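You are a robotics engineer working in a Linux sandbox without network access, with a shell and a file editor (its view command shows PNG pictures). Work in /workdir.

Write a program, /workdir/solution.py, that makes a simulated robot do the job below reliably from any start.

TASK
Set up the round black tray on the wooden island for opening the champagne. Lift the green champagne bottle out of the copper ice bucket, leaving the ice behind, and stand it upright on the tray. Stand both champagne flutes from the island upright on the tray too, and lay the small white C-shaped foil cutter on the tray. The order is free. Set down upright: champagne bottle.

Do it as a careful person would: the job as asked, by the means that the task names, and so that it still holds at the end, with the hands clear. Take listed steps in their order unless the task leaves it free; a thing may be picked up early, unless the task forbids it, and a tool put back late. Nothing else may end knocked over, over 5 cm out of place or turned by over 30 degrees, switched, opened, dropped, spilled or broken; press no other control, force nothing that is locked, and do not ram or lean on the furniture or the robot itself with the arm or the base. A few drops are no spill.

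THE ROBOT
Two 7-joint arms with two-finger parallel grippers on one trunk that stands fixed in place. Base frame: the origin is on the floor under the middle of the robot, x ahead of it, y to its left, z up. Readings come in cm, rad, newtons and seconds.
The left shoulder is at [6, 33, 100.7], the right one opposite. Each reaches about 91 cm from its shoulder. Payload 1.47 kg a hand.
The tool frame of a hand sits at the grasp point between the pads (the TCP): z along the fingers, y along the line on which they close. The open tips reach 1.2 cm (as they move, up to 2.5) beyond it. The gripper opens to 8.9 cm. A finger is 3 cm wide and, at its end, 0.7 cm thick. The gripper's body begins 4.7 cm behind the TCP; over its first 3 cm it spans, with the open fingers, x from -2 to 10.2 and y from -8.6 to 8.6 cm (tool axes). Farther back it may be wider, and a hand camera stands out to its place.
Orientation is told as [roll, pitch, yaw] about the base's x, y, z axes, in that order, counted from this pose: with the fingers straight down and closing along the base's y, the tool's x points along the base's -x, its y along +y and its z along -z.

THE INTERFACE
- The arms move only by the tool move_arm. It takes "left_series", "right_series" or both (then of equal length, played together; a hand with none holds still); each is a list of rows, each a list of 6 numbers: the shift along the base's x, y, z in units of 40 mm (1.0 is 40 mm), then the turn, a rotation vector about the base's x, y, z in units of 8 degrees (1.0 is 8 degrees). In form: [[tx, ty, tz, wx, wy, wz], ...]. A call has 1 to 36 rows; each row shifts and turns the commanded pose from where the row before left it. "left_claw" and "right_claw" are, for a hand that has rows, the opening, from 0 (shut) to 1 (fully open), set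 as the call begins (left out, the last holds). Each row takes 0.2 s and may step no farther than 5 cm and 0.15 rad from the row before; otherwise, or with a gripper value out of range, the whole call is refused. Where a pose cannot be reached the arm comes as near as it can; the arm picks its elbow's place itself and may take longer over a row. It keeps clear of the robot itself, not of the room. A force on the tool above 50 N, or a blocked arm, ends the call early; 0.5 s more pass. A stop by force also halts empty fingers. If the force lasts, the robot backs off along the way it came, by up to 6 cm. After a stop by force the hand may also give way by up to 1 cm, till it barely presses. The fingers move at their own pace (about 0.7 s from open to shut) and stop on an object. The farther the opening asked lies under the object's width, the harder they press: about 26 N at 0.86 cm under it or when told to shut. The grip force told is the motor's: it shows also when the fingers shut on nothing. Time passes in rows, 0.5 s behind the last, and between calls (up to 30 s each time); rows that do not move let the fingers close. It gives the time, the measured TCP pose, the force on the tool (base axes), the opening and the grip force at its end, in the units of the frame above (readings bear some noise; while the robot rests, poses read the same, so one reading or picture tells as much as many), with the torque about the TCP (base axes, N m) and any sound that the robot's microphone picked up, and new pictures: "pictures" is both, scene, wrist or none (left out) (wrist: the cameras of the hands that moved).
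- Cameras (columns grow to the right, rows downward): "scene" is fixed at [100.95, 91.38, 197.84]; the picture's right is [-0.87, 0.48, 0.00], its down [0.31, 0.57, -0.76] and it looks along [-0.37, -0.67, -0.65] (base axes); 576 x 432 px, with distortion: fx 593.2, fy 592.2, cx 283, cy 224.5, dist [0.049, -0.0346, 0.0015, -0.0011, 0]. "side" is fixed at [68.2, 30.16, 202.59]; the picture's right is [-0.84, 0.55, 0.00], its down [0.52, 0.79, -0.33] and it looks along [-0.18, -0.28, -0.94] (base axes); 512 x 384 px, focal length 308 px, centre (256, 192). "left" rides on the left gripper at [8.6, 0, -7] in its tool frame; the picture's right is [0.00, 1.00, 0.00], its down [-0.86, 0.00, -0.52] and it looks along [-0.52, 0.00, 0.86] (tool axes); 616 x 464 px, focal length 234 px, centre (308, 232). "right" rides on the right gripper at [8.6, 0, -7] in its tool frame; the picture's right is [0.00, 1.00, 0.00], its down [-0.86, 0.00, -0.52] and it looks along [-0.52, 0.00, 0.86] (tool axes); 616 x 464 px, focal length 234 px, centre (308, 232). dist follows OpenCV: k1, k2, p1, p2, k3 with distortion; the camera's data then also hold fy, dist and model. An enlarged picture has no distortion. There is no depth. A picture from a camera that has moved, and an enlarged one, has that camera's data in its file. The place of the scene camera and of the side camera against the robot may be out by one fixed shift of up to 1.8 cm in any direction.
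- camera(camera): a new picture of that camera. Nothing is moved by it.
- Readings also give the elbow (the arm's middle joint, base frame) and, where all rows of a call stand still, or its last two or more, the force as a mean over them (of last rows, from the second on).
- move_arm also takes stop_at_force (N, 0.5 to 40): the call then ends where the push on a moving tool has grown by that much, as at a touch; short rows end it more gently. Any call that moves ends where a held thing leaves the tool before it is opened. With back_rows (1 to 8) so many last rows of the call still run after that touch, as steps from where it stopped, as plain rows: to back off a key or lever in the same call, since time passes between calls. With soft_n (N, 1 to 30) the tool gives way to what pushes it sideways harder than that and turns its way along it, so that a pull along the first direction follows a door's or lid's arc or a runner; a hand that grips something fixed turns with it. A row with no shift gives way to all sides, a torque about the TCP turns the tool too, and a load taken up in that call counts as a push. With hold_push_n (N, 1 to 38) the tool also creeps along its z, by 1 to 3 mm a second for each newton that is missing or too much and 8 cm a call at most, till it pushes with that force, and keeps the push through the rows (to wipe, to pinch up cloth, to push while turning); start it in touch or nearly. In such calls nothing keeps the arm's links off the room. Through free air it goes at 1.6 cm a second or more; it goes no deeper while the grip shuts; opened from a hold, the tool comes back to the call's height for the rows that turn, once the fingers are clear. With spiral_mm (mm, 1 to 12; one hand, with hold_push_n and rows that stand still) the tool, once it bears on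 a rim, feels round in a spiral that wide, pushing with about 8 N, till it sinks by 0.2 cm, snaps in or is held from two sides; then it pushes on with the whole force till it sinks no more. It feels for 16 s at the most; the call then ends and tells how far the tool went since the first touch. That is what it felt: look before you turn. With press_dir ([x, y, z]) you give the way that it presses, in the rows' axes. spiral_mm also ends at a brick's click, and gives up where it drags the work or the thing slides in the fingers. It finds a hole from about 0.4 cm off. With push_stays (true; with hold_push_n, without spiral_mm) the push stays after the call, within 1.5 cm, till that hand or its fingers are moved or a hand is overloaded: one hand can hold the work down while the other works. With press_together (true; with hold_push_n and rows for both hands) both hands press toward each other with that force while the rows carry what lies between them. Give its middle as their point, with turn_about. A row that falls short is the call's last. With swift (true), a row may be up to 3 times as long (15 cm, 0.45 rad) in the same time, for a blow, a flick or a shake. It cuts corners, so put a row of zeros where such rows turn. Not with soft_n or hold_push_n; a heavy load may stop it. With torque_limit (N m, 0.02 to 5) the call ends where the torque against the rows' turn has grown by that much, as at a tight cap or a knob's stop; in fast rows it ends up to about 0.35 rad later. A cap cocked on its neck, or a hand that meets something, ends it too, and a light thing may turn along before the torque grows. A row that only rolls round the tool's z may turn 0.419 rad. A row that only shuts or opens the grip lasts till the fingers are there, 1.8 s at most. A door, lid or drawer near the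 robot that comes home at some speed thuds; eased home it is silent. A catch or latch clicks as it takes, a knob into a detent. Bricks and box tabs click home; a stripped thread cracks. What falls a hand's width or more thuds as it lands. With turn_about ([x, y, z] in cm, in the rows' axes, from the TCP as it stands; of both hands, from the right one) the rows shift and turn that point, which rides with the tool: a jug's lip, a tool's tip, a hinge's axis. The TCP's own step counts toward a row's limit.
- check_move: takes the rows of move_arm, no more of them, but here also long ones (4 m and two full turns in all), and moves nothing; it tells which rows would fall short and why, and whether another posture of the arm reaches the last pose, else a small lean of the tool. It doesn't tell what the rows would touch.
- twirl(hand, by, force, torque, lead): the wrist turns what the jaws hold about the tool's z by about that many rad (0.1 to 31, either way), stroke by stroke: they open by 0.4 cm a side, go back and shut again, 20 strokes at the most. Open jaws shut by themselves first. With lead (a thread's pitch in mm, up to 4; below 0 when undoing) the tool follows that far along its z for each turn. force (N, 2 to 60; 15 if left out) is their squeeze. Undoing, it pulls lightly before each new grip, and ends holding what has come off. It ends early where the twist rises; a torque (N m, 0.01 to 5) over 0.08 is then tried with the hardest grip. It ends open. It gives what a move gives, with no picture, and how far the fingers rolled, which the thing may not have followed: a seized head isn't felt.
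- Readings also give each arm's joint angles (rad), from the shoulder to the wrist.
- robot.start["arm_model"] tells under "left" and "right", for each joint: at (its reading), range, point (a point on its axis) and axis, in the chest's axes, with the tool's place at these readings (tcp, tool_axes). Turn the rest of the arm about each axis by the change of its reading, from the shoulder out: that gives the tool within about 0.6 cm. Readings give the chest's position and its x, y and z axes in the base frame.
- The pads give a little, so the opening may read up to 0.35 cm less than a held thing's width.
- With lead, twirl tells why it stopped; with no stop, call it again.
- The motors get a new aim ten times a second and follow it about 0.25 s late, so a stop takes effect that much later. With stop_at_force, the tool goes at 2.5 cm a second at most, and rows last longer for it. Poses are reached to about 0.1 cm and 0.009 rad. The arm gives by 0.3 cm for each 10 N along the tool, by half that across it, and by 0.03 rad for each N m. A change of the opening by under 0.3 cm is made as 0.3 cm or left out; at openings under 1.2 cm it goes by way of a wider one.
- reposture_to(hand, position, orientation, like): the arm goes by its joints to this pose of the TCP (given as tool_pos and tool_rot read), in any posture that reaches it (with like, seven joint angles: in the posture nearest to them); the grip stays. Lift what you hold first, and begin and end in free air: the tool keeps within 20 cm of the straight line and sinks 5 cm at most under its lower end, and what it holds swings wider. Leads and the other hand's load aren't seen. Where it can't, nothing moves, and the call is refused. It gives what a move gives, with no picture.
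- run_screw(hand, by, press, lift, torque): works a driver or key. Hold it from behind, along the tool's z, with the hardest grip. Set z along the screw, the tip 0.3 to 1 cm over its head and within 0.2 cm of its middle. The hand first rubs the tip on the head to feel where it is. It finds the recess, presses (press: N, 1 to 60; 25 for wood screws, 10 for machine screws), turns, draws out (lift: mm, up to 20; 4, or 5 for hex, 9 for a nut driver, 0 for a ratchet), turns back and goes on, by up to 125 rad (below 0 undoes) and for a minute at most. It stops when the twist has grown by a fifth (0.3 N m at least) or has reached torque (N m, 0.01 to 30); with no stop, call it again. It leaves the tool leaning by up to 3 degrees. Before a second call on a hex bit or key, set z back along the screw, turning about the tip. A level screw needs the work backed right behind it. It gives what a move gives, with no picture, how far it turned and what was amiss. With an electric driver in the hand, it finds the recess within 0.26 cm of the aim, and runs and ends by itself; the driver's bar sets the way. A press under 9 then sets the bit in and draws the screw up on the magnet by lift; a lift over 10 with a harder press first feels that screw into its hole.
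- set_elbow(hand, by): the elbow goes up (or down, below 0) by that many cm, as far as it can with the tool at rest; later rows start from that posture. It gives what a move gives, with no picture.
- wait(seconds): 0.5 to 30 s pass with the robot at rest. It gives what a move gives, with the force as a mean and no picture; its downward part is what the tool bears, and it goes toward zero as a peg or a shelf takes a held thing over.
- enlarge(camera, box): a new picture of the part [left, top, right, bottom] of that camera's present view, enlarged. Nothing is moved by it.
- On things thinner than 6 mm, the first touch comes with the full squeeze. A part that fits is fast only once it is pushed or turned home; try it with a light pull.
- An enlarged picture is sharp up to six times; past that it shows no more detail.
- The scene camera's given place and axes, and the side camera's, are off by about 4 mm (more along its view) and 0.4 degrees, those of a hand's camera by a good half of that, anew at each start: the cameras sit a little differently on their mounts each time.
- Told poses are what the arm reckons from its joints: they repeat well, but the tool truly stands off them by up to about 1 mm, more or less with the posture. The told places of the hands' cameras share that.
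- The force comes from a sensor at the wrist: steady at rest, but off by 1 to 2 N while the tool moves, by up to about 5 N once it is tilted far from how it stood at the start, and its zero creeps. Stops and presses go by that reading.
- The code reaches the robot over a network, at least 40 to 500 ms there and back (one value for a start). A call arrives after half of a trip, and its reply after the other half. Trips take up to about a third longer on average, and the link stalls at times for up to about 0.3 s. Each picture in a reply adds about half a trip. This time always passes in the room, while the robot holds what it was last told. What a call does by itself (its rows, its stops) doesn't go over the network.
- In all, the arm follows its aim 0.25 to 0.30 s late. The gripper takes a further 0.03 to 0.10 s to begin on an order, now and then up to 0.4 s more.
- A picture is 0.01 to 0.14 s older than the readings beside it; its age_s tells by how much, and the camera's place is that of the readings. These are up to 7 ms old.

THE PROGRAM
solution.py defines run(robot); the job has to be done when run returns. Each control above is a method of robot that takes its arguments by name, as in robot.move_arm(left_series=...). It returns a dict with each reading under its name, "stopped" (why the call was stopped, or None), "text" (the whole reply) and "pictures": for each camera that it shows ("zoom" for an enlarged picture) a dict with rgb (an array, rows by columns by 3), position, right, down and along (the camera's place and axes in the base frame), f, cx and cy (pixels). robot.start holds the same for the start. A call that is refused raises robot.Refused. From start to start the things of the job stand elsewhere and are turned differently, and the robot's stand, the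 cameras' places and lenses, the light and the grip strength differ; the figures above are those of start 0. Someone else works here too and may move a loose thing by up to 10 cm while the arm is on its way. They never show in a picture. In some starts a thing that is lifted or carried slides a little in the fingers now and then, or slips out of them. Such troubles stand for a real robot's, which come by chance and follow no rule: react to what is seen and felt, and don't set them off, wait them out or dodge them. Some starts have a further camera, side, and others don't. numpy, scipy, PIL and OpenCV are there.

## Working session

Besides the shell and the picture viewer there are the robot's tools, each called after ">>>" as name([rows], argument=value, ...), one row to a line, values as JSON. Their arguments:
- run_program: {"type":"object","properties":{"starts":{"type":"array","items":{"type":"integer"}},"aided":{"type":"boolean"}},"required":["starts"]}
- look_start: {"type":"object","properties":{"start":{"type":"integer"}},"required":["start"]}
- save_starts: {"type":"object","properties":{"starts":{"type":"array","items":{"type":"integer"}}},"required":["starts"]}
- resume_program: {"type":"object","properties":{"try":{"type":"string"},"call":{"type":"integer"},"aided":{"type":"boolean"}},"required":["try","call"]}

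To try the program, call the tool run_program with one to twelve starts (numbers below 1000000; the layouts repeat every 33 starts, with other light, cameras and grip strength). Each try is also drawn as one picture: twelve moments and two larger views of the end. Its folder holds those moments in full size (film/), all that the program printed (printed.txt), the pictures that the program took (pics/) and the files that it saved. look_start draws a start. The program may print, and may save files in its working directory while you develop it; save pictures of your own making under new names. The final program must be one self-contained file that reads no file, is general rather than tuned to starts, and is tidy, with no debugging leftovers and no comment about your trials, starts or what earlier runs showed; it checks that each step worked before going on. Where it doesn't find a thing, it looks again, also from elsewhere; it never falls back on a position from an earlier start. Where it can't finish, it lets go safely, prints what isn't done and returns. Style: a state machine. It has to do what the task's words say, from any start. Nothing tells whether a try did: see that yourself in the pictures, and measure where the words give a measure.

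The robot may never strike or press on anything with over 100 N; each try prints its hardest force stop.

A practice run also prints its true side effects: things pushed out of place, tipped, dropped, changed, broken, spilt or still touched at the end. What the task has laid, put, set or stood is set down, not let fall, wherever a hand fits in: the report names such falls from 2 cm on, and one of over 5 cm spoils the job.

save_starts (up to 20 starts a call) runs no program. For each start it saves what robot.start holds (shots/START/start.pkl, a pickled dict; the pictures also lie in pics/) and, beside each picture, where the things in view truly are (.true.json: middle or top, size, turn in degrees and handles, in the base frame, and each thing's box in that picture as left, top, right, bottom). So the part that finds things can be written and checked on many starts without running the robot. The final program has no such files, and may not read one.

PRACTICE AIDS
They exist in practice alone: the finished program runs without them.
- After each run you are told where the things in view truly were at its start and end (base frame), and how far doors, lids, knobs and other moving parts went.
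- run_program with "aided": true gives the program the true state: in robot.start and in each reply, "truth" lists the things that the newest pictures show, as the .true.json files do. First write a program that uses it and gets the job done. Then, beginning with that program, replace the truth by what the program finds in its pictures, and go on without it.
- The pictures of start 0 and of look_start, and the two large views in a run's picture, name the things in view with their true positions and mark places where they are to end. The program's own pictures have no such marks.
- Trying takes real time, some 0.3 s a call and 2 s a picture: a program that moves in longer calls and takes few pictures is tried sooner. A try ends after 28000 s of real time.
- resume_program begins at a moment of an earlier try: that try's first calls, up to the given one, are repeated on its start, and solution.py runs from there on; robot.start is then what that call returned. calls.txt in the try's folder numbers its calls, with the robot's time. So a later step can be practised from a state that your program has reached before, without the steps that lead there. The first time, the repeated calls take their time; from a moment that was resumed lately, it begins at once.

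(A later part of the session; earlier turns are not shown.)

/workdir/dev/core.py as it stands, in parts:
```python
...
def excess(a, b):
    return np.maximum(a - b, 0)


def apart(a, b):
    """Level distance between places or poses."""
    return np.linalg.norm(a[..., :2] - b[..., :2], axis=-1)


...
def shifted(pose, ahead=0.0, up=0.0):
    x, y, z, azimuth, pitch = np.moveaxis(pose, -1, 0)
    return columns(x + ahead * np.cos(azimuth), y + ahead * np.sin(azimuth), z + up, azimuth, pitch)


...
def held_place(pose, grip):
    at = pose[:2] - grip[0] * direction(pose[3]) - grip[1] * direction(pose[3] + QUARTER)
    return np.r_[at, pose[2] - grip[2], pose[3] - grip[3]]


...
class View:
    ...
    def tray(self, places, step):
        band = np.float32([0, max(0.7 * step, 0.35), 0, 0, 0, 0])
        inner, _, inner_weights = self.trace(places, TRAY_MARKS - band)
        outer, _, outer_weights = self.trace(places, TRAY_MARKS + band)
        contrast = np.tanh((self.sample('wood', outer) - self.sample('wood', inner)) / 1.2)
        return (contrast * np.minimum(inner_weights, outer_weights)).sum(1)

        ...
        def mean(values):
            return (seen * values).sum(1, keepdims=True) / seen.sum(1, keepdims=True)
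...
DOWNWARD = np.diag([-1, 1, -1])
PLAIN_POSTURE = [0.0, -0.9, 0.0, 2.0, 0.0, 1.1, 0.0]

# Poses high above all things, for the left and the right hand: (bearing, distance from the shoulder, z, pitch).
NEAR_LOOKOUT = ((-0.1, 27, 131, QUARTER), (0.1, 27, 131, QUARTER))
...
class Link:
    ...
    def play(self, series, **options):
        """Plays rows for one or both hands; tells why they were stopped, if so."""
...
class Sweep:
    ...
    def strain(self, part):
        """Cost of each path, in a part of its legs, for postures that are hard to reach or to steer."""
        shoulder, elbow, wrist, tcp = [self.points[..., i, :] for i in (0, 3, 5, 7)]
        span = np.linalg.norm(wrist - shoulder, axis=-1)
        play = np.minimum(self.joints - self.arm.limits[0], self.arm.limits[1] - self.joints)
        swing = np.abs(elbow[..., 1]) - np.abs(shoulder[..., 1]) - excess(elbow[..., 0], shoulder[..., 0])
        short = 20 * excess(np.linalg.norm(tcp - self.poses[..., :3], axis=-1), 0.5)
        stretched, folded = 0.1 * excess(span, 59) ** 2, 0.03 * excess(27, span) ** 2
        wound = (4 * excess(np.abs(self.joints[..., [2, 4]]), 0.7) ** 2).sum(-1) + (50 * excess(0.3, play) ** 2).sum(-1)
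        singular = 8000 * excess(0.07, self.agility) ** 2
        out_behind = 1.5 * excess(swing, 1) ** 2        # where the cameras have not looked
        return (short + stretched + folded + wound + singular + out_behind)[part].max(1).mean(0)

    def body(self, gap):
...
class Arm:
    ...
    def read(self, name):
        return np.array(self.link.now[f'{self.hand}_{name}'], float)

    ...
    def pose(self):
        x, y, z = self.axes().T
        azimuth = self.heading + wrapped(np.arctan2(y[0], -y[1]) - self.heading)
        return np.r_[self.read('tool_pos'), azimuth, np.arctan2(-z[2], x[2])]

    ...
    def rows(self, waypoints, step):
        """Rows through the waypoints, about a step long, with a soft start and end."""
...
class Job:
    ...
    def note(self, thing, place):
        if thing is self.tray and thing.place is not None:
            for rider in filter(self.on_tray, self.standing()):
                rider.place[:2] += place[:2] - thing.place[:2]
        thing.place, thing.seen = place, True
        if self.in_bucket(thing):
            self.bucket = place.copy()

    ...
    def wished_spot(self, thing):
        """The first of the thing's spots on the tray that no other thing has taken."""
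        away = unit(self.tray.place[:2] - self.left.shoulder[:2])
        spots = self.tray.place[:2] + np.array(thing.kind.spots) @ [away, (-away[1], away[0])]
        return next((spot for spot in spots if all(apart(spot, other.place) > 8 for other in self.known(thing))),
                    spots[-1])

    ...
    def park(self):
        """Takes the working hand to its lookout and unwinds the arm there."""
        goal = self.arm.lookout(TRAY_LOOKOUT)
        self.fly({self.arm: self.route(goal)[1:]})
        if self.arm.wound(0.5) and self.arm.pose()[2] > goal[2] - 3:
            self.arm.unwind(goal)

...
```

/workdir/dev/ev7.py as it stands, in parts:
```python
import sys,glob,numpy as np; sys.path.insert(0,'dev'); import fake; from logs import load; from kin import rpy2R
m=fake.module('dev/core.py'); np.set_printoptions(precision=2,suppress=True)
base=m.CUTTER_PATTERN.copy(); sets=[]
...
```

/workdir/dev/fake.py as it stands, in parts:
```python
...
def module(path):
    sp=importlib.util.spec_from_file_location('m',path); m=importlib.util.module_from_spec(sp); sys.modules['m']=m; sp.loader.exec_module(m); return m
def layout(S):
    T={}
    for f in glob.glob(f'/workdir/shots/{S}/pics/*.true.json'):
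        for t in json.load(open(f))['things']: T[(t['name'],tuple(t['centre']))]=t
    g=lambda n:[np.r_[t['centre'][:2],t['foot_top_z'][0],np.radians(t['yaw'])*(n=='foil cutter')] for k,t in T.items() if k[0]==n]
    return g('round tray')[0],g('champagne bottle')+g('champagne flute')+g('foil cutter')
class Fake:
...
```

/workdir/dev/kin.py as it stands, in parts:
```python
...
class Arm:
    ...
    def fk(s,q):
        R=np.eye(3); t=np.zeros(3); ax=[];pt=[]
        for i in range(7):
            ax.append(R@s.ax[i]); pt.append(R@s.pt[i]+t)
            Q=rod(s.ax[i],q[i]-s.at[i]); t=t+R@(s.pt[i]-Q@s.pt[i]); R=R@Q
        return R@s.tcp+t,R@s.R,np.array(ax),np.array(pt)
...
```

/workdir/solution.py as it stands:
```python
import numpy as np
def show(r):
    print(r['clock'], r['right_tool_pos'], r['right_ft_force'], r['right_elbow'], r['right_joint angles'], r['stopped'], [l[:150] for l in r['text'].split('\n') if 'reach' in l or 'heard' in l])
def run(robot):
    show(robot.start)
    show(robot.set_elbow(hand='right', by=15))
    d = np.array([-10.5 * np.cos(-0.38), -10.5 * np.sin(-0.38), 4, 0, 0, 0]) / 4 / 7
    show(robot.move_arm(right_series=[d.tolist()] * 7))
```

View /workdir/dev/post.png

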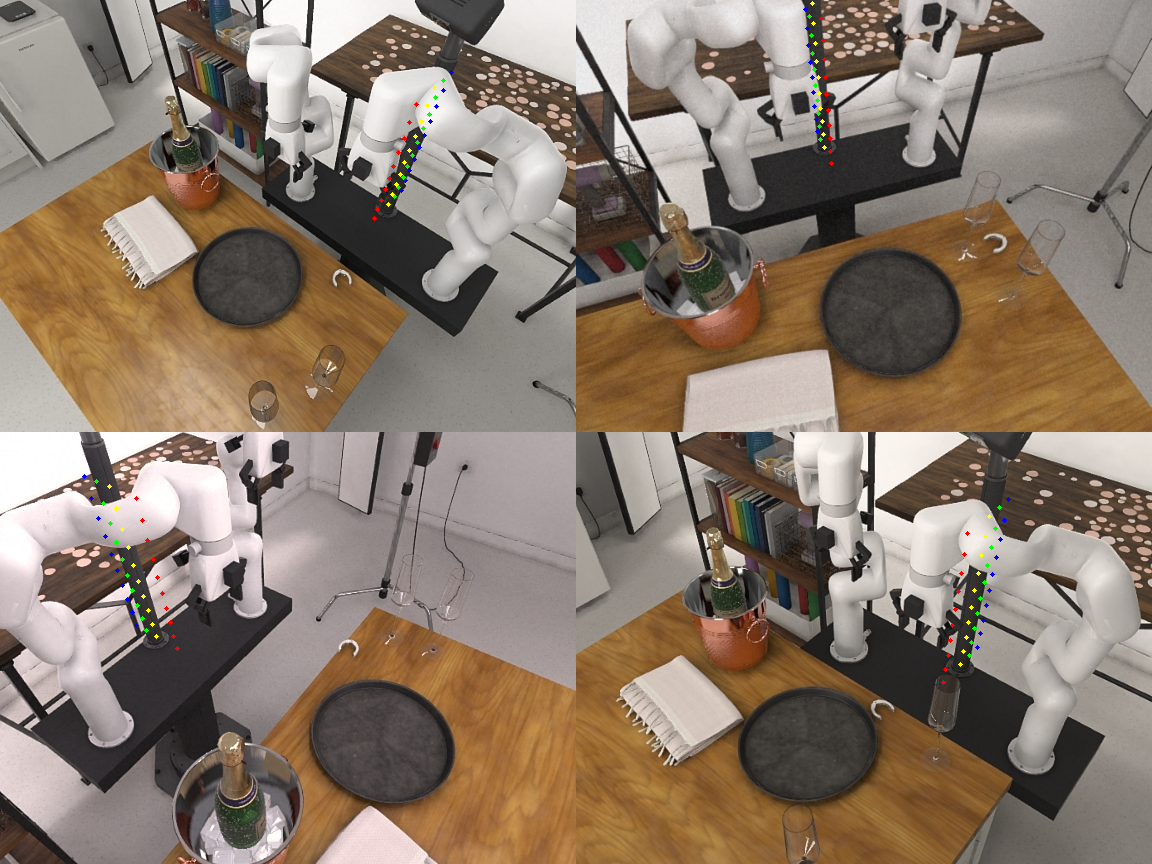

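```bash
cd /workdir; cp dev/core.py dev/core_f.py; python3 - <<'EOF'
p='dev/core.py'; s=open(p).read()
def rep(a,b):
    global s
    assert s.count(a)==1,(s.count(a),a)
    s=s.replace(a,b)
rep('''PLAIN_POSTURE = [0.0, -0.9, 0.0, 2.0, 0.0, 1.1, 0.0]
''','''PLAIN_POSTURE = [0.0, -0.9, 0.0, 2.0, 0.0, 1.1, 0.0]
MAST = np.array([-10.0, 0.0])       # the robot's own post between its arms
''')
rep('''        return (short + stretched + folded + wound + singular + out_behind)[part].max(1).mean(0)
''','''        by_mast = 3 * excess(12, apart(elbow, MAST)) ** 2
        return (short + stretched + folded + wound + singular + out_behind + by_mast)[part].max(1).mean(0)
''')
open(p,'w').write(s)
EOF
cat > dev/mast.py <<'EOF'
import sys; sys.path.insert(0,'/workdir/dev')
import fake,numpy as np
from multiprocessing import Pool
def one(a):
    path,S,seed=a; m=fake.module(path); rb=fake.Fake(S); tray,places=fake.layout(S); rnd=np.random.default_rng(S+100*seed)
    places[0][:3]+=rnd.normal(size=3)*0.35; tray[:3]+=rnd.normal(size=3)*0.25; rb.tray,rb.bucket=tray,places[0].copy()
    class J(m.Job):
        def identify(s,v):
            s.note(s.tray,tray.copy()); [s.note(t,p.copy()) for t,p in zip(s.things,places)]; return True
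        def track(s,v): return False
        def measure(s,v): return True
        def gripped(s): return True
        def hangs_well(s,v): s.thing.place=m.held_place(s.arm.pose(),s.grip); return True
        def take_weight_off(s): pass
    m.Arm.view=lambda s:None
    def feel(s,up,force,step=0.3):
        s.link.play({s.hand:s.rows([m.shifted(s.pose(),up=up if up>0 else up+2)],1.0)}); return up<0
    m.Arm.feel=feel
    job=rb.job=J(rb); state=job.unfold; tr=0
    while True:
        rb.tag=state.__name__
        if job.holding: rb.now['right_finger_gap']=3.4
        try: state=state()
        except m.Stuck as e: tr+=1; break
        if rb.tag=='release': break
    rb.tag='park'; job.park()
    R=[r for r in rb.rec if r[1]=='right' and r[0] not in('unfold','survey')]; K=rb.K['right']
    d=[np.hypot(*(K.fk(r[10])[3][3][:2]-[-10,0])) for r in R]; A=np.array([r[2:10] for r in R])
    return S,min(d),A[:,0].max(),A[:,2].max(),A[:,3].min(),A[:,4].min(),A[:,6].min(),m.apart(job.things[0].place,job.wished_spot(job.things[0])),tr
if __name__=='__main__':
    for path in sys.argv[1:]:
        with Pool(2) as P: V=np.array(P.map(one,[(path,S,sd) for sd in (1,2) for S in range(33)]))
        print(path,'   S mast miss J5 lim room shelf offspot troubles'); print('min',V.min(0)); print('med',np.median(V,0)); print('max',V.max(0))
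        print('mast',np.sort(V[:,1])[:14]); print('offspot',np.sort(V[:,7])[-10:]); print('J5',np.sort(V[:,3])[-10:])
EOF
export OMP_NUM_THREADS=1 OPENBLAS_NUM_THREADS=1; time python3 dev/mast.py dev/core_f.py dev/core.py
```

```text
dev/core_f.py    S mast miss J5 lim room shelf offspot troubles
min [0.   7.46 0.02 0.04 0.05 0.57 4.39 0.   0.  ]
med [16.   11.37  0.02  0.5   0.62  1.3  13.29  0.    0.  ]
max [32.   31.57  0.03  2.39  0.8   2.11 28.34  3.81  0.  ]
mast [7.46 7.47 8.05 8.1  8.15 8.23 8.26 8.29 8.34 8.34 8.36 8.36 8.41 8.5 ]
offspot [0.01 2.06 2.08 2.09 2.11 2.12 2.17 2.26 3.54 3.81]
J5 [1.27 1.59 1.75 1.97 2.09 2.1  2.14 2.26 2.27 2.39]
dev/core.py    S mast miss J5 lim room shelf offspot troubles
min [ 0.   11.43  0.02  0.04  0.    0.57  4.39  0.    0.  ]
med [16.   12.43  0.02  0.5   0.6   1.3  13.29  0.    0.  ]
max [32.   31.57  0.29  2.37  0.86  2.11 28.34  3.81  0.  ]
mast [11.43 11.43 11.44 11.55 11.6  11.67 11.67 11.68 11.68 11.68 11.72 11.73 11.74 11.76]
offspot [2.08 2.09 2.11 2.12 2.17 2.26 2.6  2.62 3.54 3.81]
J5 [1.27 1.59 1.75 2.02 2.02 2.09 2.19 2.23 2.37 2.37]
real	2m29.761s
user	4m13.614s
sys	0m13.760s
```

```bash
cd /workdir && cp dev/core.py solution.py && wc -l solution.py && awk 'length>120' solution.py | head && cat solution.py | sed -n 1,520p
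```

```text
988 solution.py
"""Sets up the tray for opening the champagne.

The right hand moves the bottle, the left hand the flutes and the foil cutter.
All things are found by matching their shapes in the hand cameras' pictures.

Units are cm, rad and N, in the base frame.
  place: (x, y, z, yaw) of a thing's foot
  pose:  (x, y, z, azimuth, pitch) of a hand; the fingers close along a level line
  grip:  (ahead, left, up, turn, pitch) of a hand against the thing that it takes
"""
from collections import namedtuple
from contextlib import suppress
from dataclasses import dataclass

import cv2
import numpy as np
from scipy.spatial.transform import Rotation

QUARTER = np.pi / 2


# ---------------------------------------------------------------- geometry

def unit(vectors):
    return vectors / np.maximum(np.linalg.norm(vectors, axis=-1, keepdims=True), 1e-9)


def direction(angle):
    return np.stack([np.cos(angle), np.sin(angle)], -1)


def wrapped(angle):
    return (angle + np.pi) % (2 * np.pi) - np.pi


def excess(a, b):
    return np.maximum(a - b, 0)


def apart(a, b):
    """Level distance between places or poses."""
    return np.linalg.norm(a[..., :2] - b[..., :2], axis=-1)


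def columns(*values):
    return np.stack(np.broadcast_arrays(*values), -1).astype(float)


def shifted(pose, ahead=0.0, up=0.0):
    x, y, z, azimuth, pitch = np.moveaxis(pose, -1, 0)
    return columns(x + ahead * np.cos(azimuth), y + ahead * np.sin(azimuth), z + up, azimuth, pitch)


def tool_axes(pose):
    azimuth, pitch = pose[..., 3], pose[..., 4]
    z = columns(np.cos(azimuth) * np.cos(pitch), np.sin(azimuth) * np.cos(pitch), -np.sin(pitch))
    y = columns(np.sin(azimuth), -np.cos(azimuth), 0)
    return np.stack([np.cross(y, z), y, z], -1)


def hand_pose(place, grip):
    azimuth = place[..., 3] + grip[..., 3]
    at = place[..., :2] + grip[..., :1] * direction(azimuth) + grip[..., 1:2] * direction(azimuth + QUARTER)
    return columns(at[..., 0], at[..., 1], place[..., 2] + grip[..., 2], azimuth, grip[..., 4])


def held_place(pose, grip):
    at = pose[:2] - grip[0] * direction(pose[3]) - grip[1] * direction(pose[3] + QUARTER)
    return np.r_[at, pose[2] - grip[2], pose[3] - grip[3]]


def progress(path):
    """The way done at each pose of a path; 0.04 rad count as much as 1 cm."""
    moves = np.diff(path, axis=0)
    lengths = np.maximum(np.linalg.norm(moves[:, :3], axis=1), np.linalg.norm(moves[:, 3:], axis=1) / 0.04)
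    return np.r_[0, np.cumsum(lengths + 1e-6)]


def resampled(path, shares):
    done = progress(path)
    return np.stack([np.interp(shares * done[-1], done, column) for column in path.T], -1)


def legs(path, length):
    count = int(np.ceil(progress(path)[-1] / length))
    return resampled(path, np.linspace(0, 1, 4 * count + 1)[1:]).reshape(count, 4, -1)


def clearance(centres, radii, posts):
    """Least distance between spheres and upright cylinders (x, y, radius, top)."""
    posts = np.reshape(posts, (-1, 4))
    aside = apart(centres[..., None, :], posts) - posts[:, 2]
    above = centres[..., None, 2] - posts[:, 3]
    distance = np.hypot(np.maximum(aside, 0), np.maximum(above, 0)) + np.minimum(np.maximum(aside, above), 0)
    return (distance - radii[:, None]).min(axis=(-1, -2), initial=50.0)


# ---------------------------------------------------------------- shapes
# A round thing is described by marks (height, radius, slope, angle, side, weight).
# The angle counts from the side that faces the camera; a mark without one lies on the silhouette.

def flank(profile, heights, weight=1.0):
    def radius(height):
        return np.interp(height, *np.transpose(profile))
    return [(h, radius(h), (radius(h + 0.1) - radius(h - 0.1)) / 0.2, np.nan, side, weight)
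            for h in heights for side in (1, -1)]


def ring(height, radius, degrees, weight=1.0):
    return [(height, radius, 0.0, np.radians(d), side, weight) for d in degrees for side in (1, -1)]


def c_pattern(wall):
    """Points (x, y, whiteness) of a C that opens toward x, from half of its wall (x, y, half width)."""
    points = np.mgrid[-4.23:4.3:0.47, -4.23:4.3:0.47].reshape(2, -1).T
    points = points[np.hypot(*points.T) < 4.2]
    x, y, width = [np.interp(np.linspace(0, len(wall) - 1, 40), range(len(wall)), c) for c in np.transpose(wall)]
    inside = (width - np.hypot(points[:, :1] - x, np.abs(points[:, 1:]) - y)).max(1)
    return np.float32(np.c_[points, np.clip(inside / 0.4 + 0.5, 0, 1)])


FLUTE_PROFILE = [(13.0, 0.4), (15.0, 3.1), (28.5, 2.65)]
FLUTE_MARKS = np.float32(
    flank(FLUTE_PROFILE, np.arange(16.5, 28, 1.4)) + flank(FLUTE_PROFILE, (13.7, 14.3), 0.7)
    + ring(28.5, 2.65, range(9, 180, 18)) + ring(15.8, 3.08, (15, 45, 75), 0.5)
    + ring(0.1, 3.7, range(15, 150, 30), 0.4))
BOTTLE_PROFILE = [(8, 4.4), (12, 4.25), (14, 4.05), (17, 3.33), (19, 2.55), (20, 2.25),
                  (23, 1.69), (25, 1.5), (27, 1.5), (28.3, 1.9), (32, 1.62)]
BOTTLE_MARKS = np.float32(
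    flank(BOTTLE_PROFILE, np.arange(17.5, 27)) + flank(BOTTLE_PROFILE, (9, 11, 13, 15, 30.3, 31.4), 0.7)
    + ring(17.15, 3.27, (12, 36, 60)) + ring(18.6, 2.68, (12, 36, 60))
    + ring(28.2, 1.85, (15, 45)) + ring(32.2, 1.5, (110, 138, 166)))
BOTTLE_GLASS = np.float32([mark for h in (9, 11, 13, 15) for mark in ring(h, 4.1, (15, 45))])
TRAY_MARKS = np.float32(ring(2.4, 17.2, range(65, 180, 10)))
CUTTER_RINGS = np.float32(ring(0.8, 2.35, range(11, 180, 22)) + ring(0.8, 3.9, range(11, 180, 22))
                          + ring(0.8, 0.6, (45, 135)))
CUTTER_PATTERN = c_pattern([(-2.68, 0, 0.58), (-2.26, 1.05, 0.58), (-1.52, 1.89, 0.52), (-0.52, 2.42, 0.47),
                            (0.47, 2.57, 0.42), (1.58, 2.36, 0.32), (2.2, 2.31, 0.21)])


# ---------------------------------------------------------------- seeing

def blurred(image, sigma):
    return cv2.GaussianBlur(image, (0, 0), sigma)


class View:
    """One picture of a hand camera. Its scores tell how well a thing fits at each of many places:
    about 0.5 where it is, about 0 where it is not or cannot be seen. Scores of views add up."""

    def __init__(self, picture, tcp, axes, gap):
        self.position = np.float32(picture['position'])
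        self.focal = picture['f']
        lens = np.array([[self.focal, 0, picture['cx']], [0, self.focal, picture['cy']], [0, 0, 1]])
        self.matrix = np.float32(lens @ [picture['right'], picture['down'], picture['along']])
        tone = blurred(np.log(np.float32(picture['rgb']) + 25), 0.7)
        red, green, blue = tone.transpose(2, 0, 1)
        self.layers = {'edges': self.edge_field(tone), 'free': self.beside_gripper(red.shape, tcp, axes, gap),
                       'wood': 2 * red - blue, 'white': blue.copy(),
                       'green': np.clip(10 * (green - np.maximum(red, blue)), 0, 1)}

    @staticmethod
    def edge_field(tone):
        """Edge directions as double angles; faint glass edges count nearly as much as strong ones."""
        gx, gy = cv2.Sobel(tone, -1, 1, 0, scale=0.125), cv2.Sobel(tone, -1, 0, 1, scale=0.125)
        field = blurred(np.dstack([(gx * gx - gy * gy).sum(2), (2 * gx * gy).sum(2)]), 0.8)
        strength = blurred((gx * gx + gy * gy).sum(2), 0.8)
        return field / (strength + 0.3 * blurred(strength, 4.0) + 2 * np.median(strength) + 1e-4)[..., None]

    def beside_gripper(self, shape, tcp, axes, gap):
        half, tip = gap / 2, 2.6 - 1.3 * (gap / FULL_GAP) ** 2
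        pad = [(x, half + y, tip - z) for x in (-1.6, 1.6) for y, z in ((0, 0), (0.8, 0), (0, 4.5), (1.7, 4.5))]
        link = [(x, half + y, tip - z) for x in (-1.9, 1.9) for y, z in ((0, 4), (1.7, 4.6), (3.5, 7.8), (-1.5, 7.8))]
        body = [(x, y, z) for x in (0.0, 3.6) for y in (0.0, 4.2) for z in (-4.7, -7.5)]
        free = np.zeros(shape, np.float32)
        free[1:-1, 1:-1] = 1
        for part in (pad, link, body):
            for side in (1, -1):
                pixels, _ = self.project(tcp + (np.array(part) * [1, side, 1]) @ axes.T)
                cv2.fillConvexPoly(free, cv2.convexHull(np.int32(pixels)), 0)
        return cv2.erode(free, np.ones((5, 5)))

    def project(self, points):
        rays = (np.float32(points) - self.position) @ self.matrix.T
        depth = np.maximum(rays[..., 2], 0.01)
        return np.clip(rays[..., :2] / depth[..., None], -9999, 9999), depth

    def sample(self, layer, pixels, blur=0):
        key = (layer, blur) if blur else layer
        if key not in self.layers:
            self.layers[key] = blurred(self.layers[layer], blur)
        return cv2.remap(self.layers[key], np.ascontiguousarray(pixels), None, cv2.INTER_LINEAR)

    def trace(self, places, marks):
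        """Where the marks appear, the way that their edges run there, and the weights of those in sight."""
        height, radius, slope, angle, side, weight = marks.T
        offset = self.position - places[:, :3]
        distance = np.maximum(np.hypot(offset[:, :1], offset[:, 1:2]), 1e-3)
        ex, ey = offset[:, :1] / distance, offset[:, 1:2] / distance
        grazing = (radius + slope * (offset[:, 2:] - height)) / distance
        on_ring = np.isfinite(angle)
        cos = np.where(on_ring, np.cos(np.nan_to_num(angle)), np.clip(grazing, -1, 1))
        sin = side * np.sqrt(1 - cos * cos)
        rx, ry = cos * ex - sin * ey, cos * ey + sin * ex
        pixels, depth = self.project(places[:, None, :3] + np.dstack([radius * rx, radius * ry, height + 0 * rx]))
        runs = np.dstack([np.where(on_ring, -ry, slope * rx), np.where(on_ring, rx, slope * ry), ~on_ring + 0 * rx])
        runs = runs @ self.matrix.T
        seen = np.where(depth < 12, (depth > 3) & (np.abs(pixels).max(-1) < 9999), self.sample('free', pixels))
        seen = seen * (on_ring | (np.abs(grazing) < 1))
        return pixels, runs[..., :2] - pixels * runs[..., 2:], seen * (weight / weight.sum())

    def shows(self, place, marks):
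        return self.trace(np.float32([place]), marks)[2].sum() > 0.5

    def outline(self, places, marks, step):
        pixels, runs, weights = self.trace(places, marks)
        distance = np.linalg.norm(places[:, :3].mean(0) + [0, 0, 20] - self.position)
        field = self.sample('edges', pixels, float(np.clip(round(0.8 * step * self.focal / distance) / 2, 0.5, 5)))
        u, v = runs.transpose(2, 0, 1)
        agreement = -(field[..., 0] * (u * u - v * v) + field[..., 1] * 2 * u * v) / (u * u + v * v + 1e-9)
        return ((agreement - 0.1) * weights).sum(1)

    def flute(self, places, step):
        return self.outline(places, FLUTE_MARKS, step)

    def green_glass(self, places, step):
        pixels, _, weights = self.trace(places, BOTTLE_GLASS)
        return (self.sample('green', pixels, 2) * weights).sum(1)

    def bottle(self, places, step):
        return self.outline(places, BOTTLE_MARKS, step) + 0.15 * self.green_glass(places, step)

    def tray(self, places, step):
        band = np.float32([0, max(0.7 * step, 0.35), 0, 0, 0, 0])
        inner, _, inner_weights = self.trace(places, TRAY_MARKS - band)
        outer, _, outer_weights = self.trace(places, TRAY_MARKS + band)
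        contrast = np.tanh((self.sample('wood', outer) - self.sample('wood', inner)) / 1.2)
        return (contrast * np.minimum(inner_weights, outer_weights)).sum(1)

    def white_ring(self, places, step):
        pixels, _, weights = self.trace(places, CUTTER_RINGS)
        white, radius = self.sample('white', pixels), CUTTER_RINGS[:, 1]
        ground = np.maximum(white[:, radius > 3].mean(1), white[:, radius < 1].mean(1))
        wall = white[:, (radius > 1) & (radius < 3)]
        return np.tanh(2 * (wall - ground[:, None])).mean(1) * weights.sum(1) ** 4

    def cutter(self, places, step):
        x, y, pattern = CUTTER_PATTERN.T
        cos, sin = np.cos(places[:, 3:]), np.sin(places[:, 3:])
        offsets = columns(cos * x - sin * y, sin * x + cos * y, 0.9)
        pixels, _ = self.project(places[:, None, :3] + offsets)
        seen = self.sample('free', pixels) + 1e-6

        def mean(values):
            return (seen * values).sum(1, keepdims=True) / seen.sum(1, keepdims=True)
        white = self.sample('white', pixels, 0.8)
        white, pattern = white - mean(white), pattern - mean(pattern)
        likeness = mean(white * pattern) / np.sqrt((mean(white ** 2) + 0.01) * (mean(pattern ** 2) + 0.005))
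        return (likeness[:, 0] - 0.3) * np.minimum(1.4 * seen.mean(1), 1)


Find = namedtuple('Find', 'place score')
FAINT, CLEAR, CERTAIN = 0.18, 0.3, 0.5
FAMILIAR = 0.25     # what is added to the score of a thing that is where it was before


def scan(views, score, centre, reach, step):
    """Scores a grid of places about the centre."""
    steps = step * np.array([1, 1, 1, 0.4])
    counts = np.round(reach / steps)
    ticks = [middle + size * np.arange(-count, count + 1) for middle, size, count in zip(centre, steps, counts)]
    places = np.float32(np.stack(np.meshgrid(*ticks), -1).reshape(-1, 4))
    chunks = np.array_split(places, len(places) // 4000 + 1)
    return places, sum(np.concatenate([score(view, chunk, step) for chunk in chunks]) for view in views)


def refine(views, score, centre, reach, step):
    """The best place within reach of the centre."""
    while True:
        places, scores = scan(views, score, centre, np.array(reach), step)
        centre = places[scores.argmax()].astype(float)
        if step < 0.08:
            return Find(centre, float(scores.max()))
        reach, step = np.minimum(reach, 1.3 * step * np.array([1, 1, 1, 0.4])), step / 2.4


def seek(views, kind, centre, reach, tries):
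    """Separate places within reach where a thing of this kind may be, the best first."""
    places, scores = scan(views, kind.cue, centre, np.r_[reach, 0], kind.step)
    leeway = np.minimum(kind.leeway, (99, 99, reach[2], 99))
    finds = []
    for _ in range(tries):
        seed = places[scores.argmax()]
        scores[apart(places, seed) < kind.foot] = -99
        finds.append(refine(views, kind.score, seed, leeway, min(kind.leeway[0] / 2, 0.6)))
    finds.sort(key=lambda find: -find.score)
    return [find for i, find in enumerate(finds) if all(apart(find.place, f.place) > kind.foot for f in finds[:i])]


# ---------------------------------------------------------------- things

@dataclass(frozen=True, eq=False)
class Kind:
    name: str
    foot: float             # radius of what it stands on
    marks: np.ndarray       # what has to be in sight to judge it
    cue: object             # score that finds it roughly, on a grid of this step
    step: float
    score: object           # score that finds it exactly, this near to the cue
    leeway: tuple
    posts: tuple = ()       # upright cylinders (radius, height) that enclose it
    opening: float = 0.0    # gap to go round it with
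    squeeze: float = 0.0    # gap asked for to hold it
    gaps: tuple = ()        # range of the gap while it is held
    hover: float = 4.0      # height at which it is carried
    touch: float = 0.0      # force that tells that it stands
    slack: float = 1.6      # how much sooner than expected that touch may come
    spots: tuple = ()       # wished spots on the tray, (away, left) as the left shoulder sees them


FULL_GAP = 8.9
TRAY = Kind('tray', 17.5, TRAY_MARKS, View.tray, 2.0, View.tray, (2, 2, 2, 0))
BOTTLE = Kind('bottle', 4.4, BOTTLE_MARKS, View.green_glass, 2.0, View.bottle, (4, 4, 6, 0),
              posts=((4.5, 15.0), (3.2, 19.0), (2.3, 32.4)), opening=FULL_GAP, squeeze=0.0, gaps=(2.4, 4.5),
              touch=8.0, slack=3.5, spots=((2.5, -9.5),))
FLUTE = Kind('flute', 3.7, FLUTE_MARKS, View.flute, 0.55, View.flute, (0.6, 0.6, 0.6, 0),
             posts=((3.2, 28.6), (3.7, 1.0)), opening=FULL_GAP, squeeze=4.4, gaps=(5.0, 6.3),
             hover=5.0, touch=3.0, spots=((8.5, 4.0), (-2.5, 9.7)))
CUTTER = Kind('foil cutter', 3.2, CUTTER_RINGS, View.white_ring, 0.6, View.cutter, (1.2, 1.2, 0, np.pi),
              opening=3.2, squeeze=0.0, gaps=(0.7, 1.8), touch=3.0, spots=((-9.7, -2.7),))

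TRAY_FLOOR, TRAY_INSIDE, TRAY_SPOTS = 0.4, 16.4, 10.3
BUCKET_RADIUS, BUCKET_HEIGHT = 12.5, 22.5
# The foil hood cannot bear the bottle. The neck is taken well below it, and so deep in the jaws
# that the fingers wedge it against the palm, which holds much more than the pads alone.
NECK_HEIGHT, NECK_DEPTH, PALM_DEPTH, GAP_NEAR_HOOD = 22.3, 2.85, 2.5, 2.9
BOWL_HEIGHT, BOWL_DEPTH, FINGERTIP = 25.0, -0.5, 2.5
MOVED, MOST_MOVED, MOST_SLIDE = 1.5, 12.0, 1.3
JOLT, BLOW = 5.0, 20.0
MOST_TRIES, MOST_TROUBLES, MOST_STEPS = 9, 8, 400


class Thing:
    def __init__(self, kind):
        self.kind, self.place, self.tries = kind, None, 0
        self.seen = self.put_back = False

    def fit(self, views, rise):
        """The best fit close to where the thing is believed to be."""
        return refine(views, self.kind.score, self.place, (MOVED, MOVED, rise, 0.3 * (self.kind is CUTTER)), 0.3)


def stand_off(kind, pose, share=1.0):
    """The pose from which the open hand goes straight in to a grip, or a share of the way out to it."""
    if kind is FLUTE:
        level = np.clip((0.6 - pose[..., 4]) / 0.4, 0, 1)
        back, up = 4.0 + 4.0 * level, 7.5 - 3.0 * level
    else:
        back, up = (10.5, 4.0) if kind is BOTTLE else (0.0, 12.0)
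    return shifted(pose, -back * share, up * share)


# ---------------------------------------------------------------- arms

DOWNWARD = np.diag([-1, 1, -1])
PLAIN_POSTURE = [0.0, -0.9, 0.0, 2.0, 0.0, 1.1, 0.0]
MAST = np.array([-10.0, 0.0])       # the robot's own post between its arms

# Poses high above all things, for the left and the right hand: (bearing, distance from the shoulder, z, pitch).
NEAR_LOOKOUT = ((-0.1, 27, 131, QUARTER), (0.1, 27, 131, QUARTER))
WIDE_LOOKOUT = ((0.08, 39, 136, 0.8), (-0.5, 30, 138, 0.7))
TRAY_LOOKOUT = ((-0.2, 31, 138, 0.6), (0.1, 32, 138, 0.6))
SPARE_LOOKOUTS = (((-0.5, 38, 136, 1.0), (-0.15, 40, 139, 0.8)), ((0.3, 30, 136, 1.0), (-0.75, 26, 138, 0.8)))


class Stuck(Exception):
    """A move did not end where it should."""


class Link:
    """The robot and its newest readings."""

    def __init__(self, robot):
        self.robot, self.now = robot, robot.start

    def play(self, series, **options):
        """Plays rows for one or both hands; tells why they were stopped, if so."""
        count = max(map(len, series.values()))
        padded = {hand: np.vstack([rows, np.zeros((count - len(rows), 6))]) for hand, rows in series.items()}
        for first in range(0, count, 36):
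            part = {f'{hand}_series': rows[first:first + 36].tolist() for hand, rows in padded.items()}
            self.now = self.robot.move_arm(**part, **options)
            if self.now['stopped']:
                break
        return self.now['stopped']


class Sweep:
    """How an arm will go through waypoints: it turns its joints as little as it can.
    Many paths are tried at once; the arrays run over legs, steps and paths."""

    def __init__(self, arm, *waypoints):
        self.arm = arm
        path = np.stack(np.broadcast_arrays(arm.pose(), *waypoints)).reshape(len(waypoints) + 1, -1, 5)
        self.poses = np.linspace(path[:-1], path[1:], 11, axis=1)[:, 1:]
        joints, postures = np.tile(arm.read('joint angles'), (path.shape[1], 1)), []
        points, hinges, tool = arm.skeleton(joints)
        for poses in np.concatenate(self.poses):
            for _ in range(2):
                miss = np.c_[(poses[:, :3] - points[:, -1]) / 50, np.cross(tool, tool_axes(poses), axis=1).sum(2) / 2]
                rates = np.dstack([np.cross(hinges, points[:, -1:] - points[:, :-1]) / 50, hinges])
                gram = rates.transpose(0, 2, 1) @ rates + 2e-4 * np.eye(6)
                turns = rates @ np.linalg.solve(gram, miss[..., None])
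                turns = turns[..., 0] / np.maximum(np.abs(turns).max(1) / 0.4, 1)
                joints = np.clip(joints + turns, *arm.limits)
                points, hinges, tool = arm.skeleton(joints)
            postures.append((joints, points, hinges, np.sqrt(np.linalg.eigvalsh(gram)[:, 0])))
        self.joints, self.points, self.hinges, self.agility = [
            np.reshape(part, self.poses.shape[:3] + part[0].shape[1:]) for part in zip(*postures)]

    def travel(self):
        return np.linalg.norm(np.diff(np.concatenate(self.joints), axis=0), axis=-1).sum(0)

    def strain(self, part):
        """Cost of each path, in a part of its legs, for postures that are hard to reach or to steer."""
        shoulder, elbow, wrist, tcp = [self.points[..., i, :] for i in (0, 3, 5, 7)]
        span = np.linalg.norm(wrist - shoulder, axis=-1)
        play = np.minimum(self.joints - self.arm.limits[0], self.arm.limits[1] - self.joints)
        swing = np.abs(elbow[..., 1]) - np.abs(shoulder[..., 1]) - excess(elbow[..., 0], shoulder[..., 0])
        short = 20 * excess(np.linalg.norm(tcp - self.poses[..., :3], axis=-1), 0.5)
        stretched, folded = 0.1 * excess(span, 59) ** 2, 0.03 * excess(27, span) ** 2
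        wound = (4 * excess(np.abs(self.joints[..., [2, 4]]), 0.7) ** 2).sum(-1) + (50 * excess(0.3, play) ** 2).sum(-1)
        singular = 8000 * excess(0.07, self.agility) ** 2
        out_behind = 1.5 * excess(swing, 1) ** 2        # where the cameras have not looked
        by_mast = 3 * excess(12, apart(elbow, MAST)) ** 2
        return (short + stretched + folded + wound + singular + out_behind + by_mast)[part].max(1).mean(0)

    def body(self, gap):
        """Spheres that enclose the hand and the forearm."""
        pairs = [(gap / 2 + 0.3, 0.5, 1.7), (gap / 2 + 1.3, -3.0, 2.0), (gap / 2 + 2.7, -6.2, 1.8),
                 (2.5, -7.7, 3.2), (1.5, -12.0, 4.3)]
        hand = np.array([(0, side * y, z, radius) for y, z, radius in pairs for side in (-1, 1)]
                        + [(-4.5, 0, -10.8, 3.0), (8.4, 0, -7.5, 2.8)]
                        + [(0, 0, -17.0, 4.5), (0, 0, -21.5, 4.5), (0, 0, -26.0, 4.8)])
        centres = self.poses[..., None, :3] + np.einsum('...ij,kj->...ki', tool_axes(self.poses), hand[:, :3])
        elbow, wrist = self.points[..., 3, :], self.points[..., 5, :]
        forearm = [wrist + k * (elbow - wrist) + aside * self.hinges[..., 3 if k > 0.5 else 5, :]
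                   for k in (0, 0.2, 0.45, 0.7, 1) for aside in (-4, 4)]
        return np.concatenate([centres, np.stack(forearm, -2)], -2), np.r_[hand[:, 3], np.full(len(forearm), 5.0)]


class Arm:
    def __init__(self, link, hand):
        self.link, self.hand = link, hand
        model = link.now['arm_model'][hand]
        points = np.vstack([model['point'], model['tcp']]) + link.now['chest position']
        self.shoulder, self.bones = points[0], np.diff(points, axis=0)
        self.hinges, self.tool = unit(np.array(model['axis'])), np.transpose(model['tool_axes'])
        self.zero, self.limits = np.array(model['at']), np.transpose(model['range'])
        self.heading = self.bearing(points[-1]) - self.zero[6] * self.hinges[6] @ self.tool[:, 2]

    def read(self, name):
        return np.array(self.link.now[f'{self.hand}_{name}'], float)

    def gap(self):
        return float(self.read('finger_gap'))

    def support(self):
        """Upward force on the tool."""
        return self.read('ft_force')[2]

    def axes(self):
        return Rotation.from_euler('xyz', self.read('tool_rot')).as_matrix() @ DOWNWARD

    def bearing(self, point):
        return np.arctan2(point[..., 1] - self.shoulder[1], point[..., 0] - self.shoulder[0])

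    def pose(self):
        x, y, z = self.axes().T
        azimuth = self.heading + wrapped(np.arctan2(y[0], -y[1]) - self.heading)
        return np.r_[self.read('tool_pos'), azimuth, np.arctan2(-z[2], x[2])]

    def lookout(self, lookouts):
        bearing, distance, z, pitch = lookouts[self.hand == 'right']
        return np.r_[self.shoulder[:2] + distance * direction(bearing), z, bearing, pitch]

    def view(self):
        picture = self.link.robot.camera(camera=self.hand)['pictures'][self.hand]
        return View(picture, self.read('tool_pos'), self.axes(), self.gap())

    def skeleton(self, joints):
        """For many postures: the joints' places with the TCP last, the joints' axes and the tool's axes."""
        turn, points, hinges = np.eye(3), [np.tile(self.shoulder, (len(joints), 1))], []
        for hinge, bone, angles in zip(self.hinges, self.bones, (joints - self.zero).T):
            turn = turn @ Rotation.from_rotvec(np.outer(angles, hinge)).as_matrix()
            hinges.append(turn @ hinge)
            points.append(points[-1] + turn @ bone)
        return np.stack(points, 1), np.stack(hinges, 1), turn @ self.tool

    def rows(self, waypoints, step):
        """Rows through the waypoints, about a step long, with a soft start and end."""
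        path = np.vstack([self.pose(), *waypoints])
        askew = Rotation.from_matrix(self.axes() @ tool_axes(path[0]).T).as_rotvec()
        count = int(np.ceil((progress(path)[-1] + np.linalg.norm(askew) / 0.04) / step)) + 2
        pace = np.minimum(np.minimum(np.arange(1, count + 1), np.arange(count, 0, -1)), 3)
        shares = np.r_[0, np.cumsum(pace)] / pace.sum()
        poses = resampled(path, shares)
        axes = Rotation.from_rotvec(np.outer(1 - shares, askew)).as_matrix() @ tool_axes(poses)
        turns = Rotation.from_matrix(axes[1:] @ axes[:-1].transpose(0, 2, 1)).as_rotvec()
        self.heading = poses[:, 3].mean()
        return np.c_[np.diff(poses[:, :3], axis=0) / 4, np.degrees(turns) / 8]

    def confirm(self, goal):
        if self.link.now['stopped'] or progress(np.array([self.pose(), goal]))[-1] > 2.0:
            raise Stuck(self.link.now['stopped'] or f'the {self.hand} hand fell short')

    def move(self, *waypoints, step=2.0):
        self.link.play({self.hand: self.rows(waypoints, step)})
        self.confirm(waypoints[-1])
```

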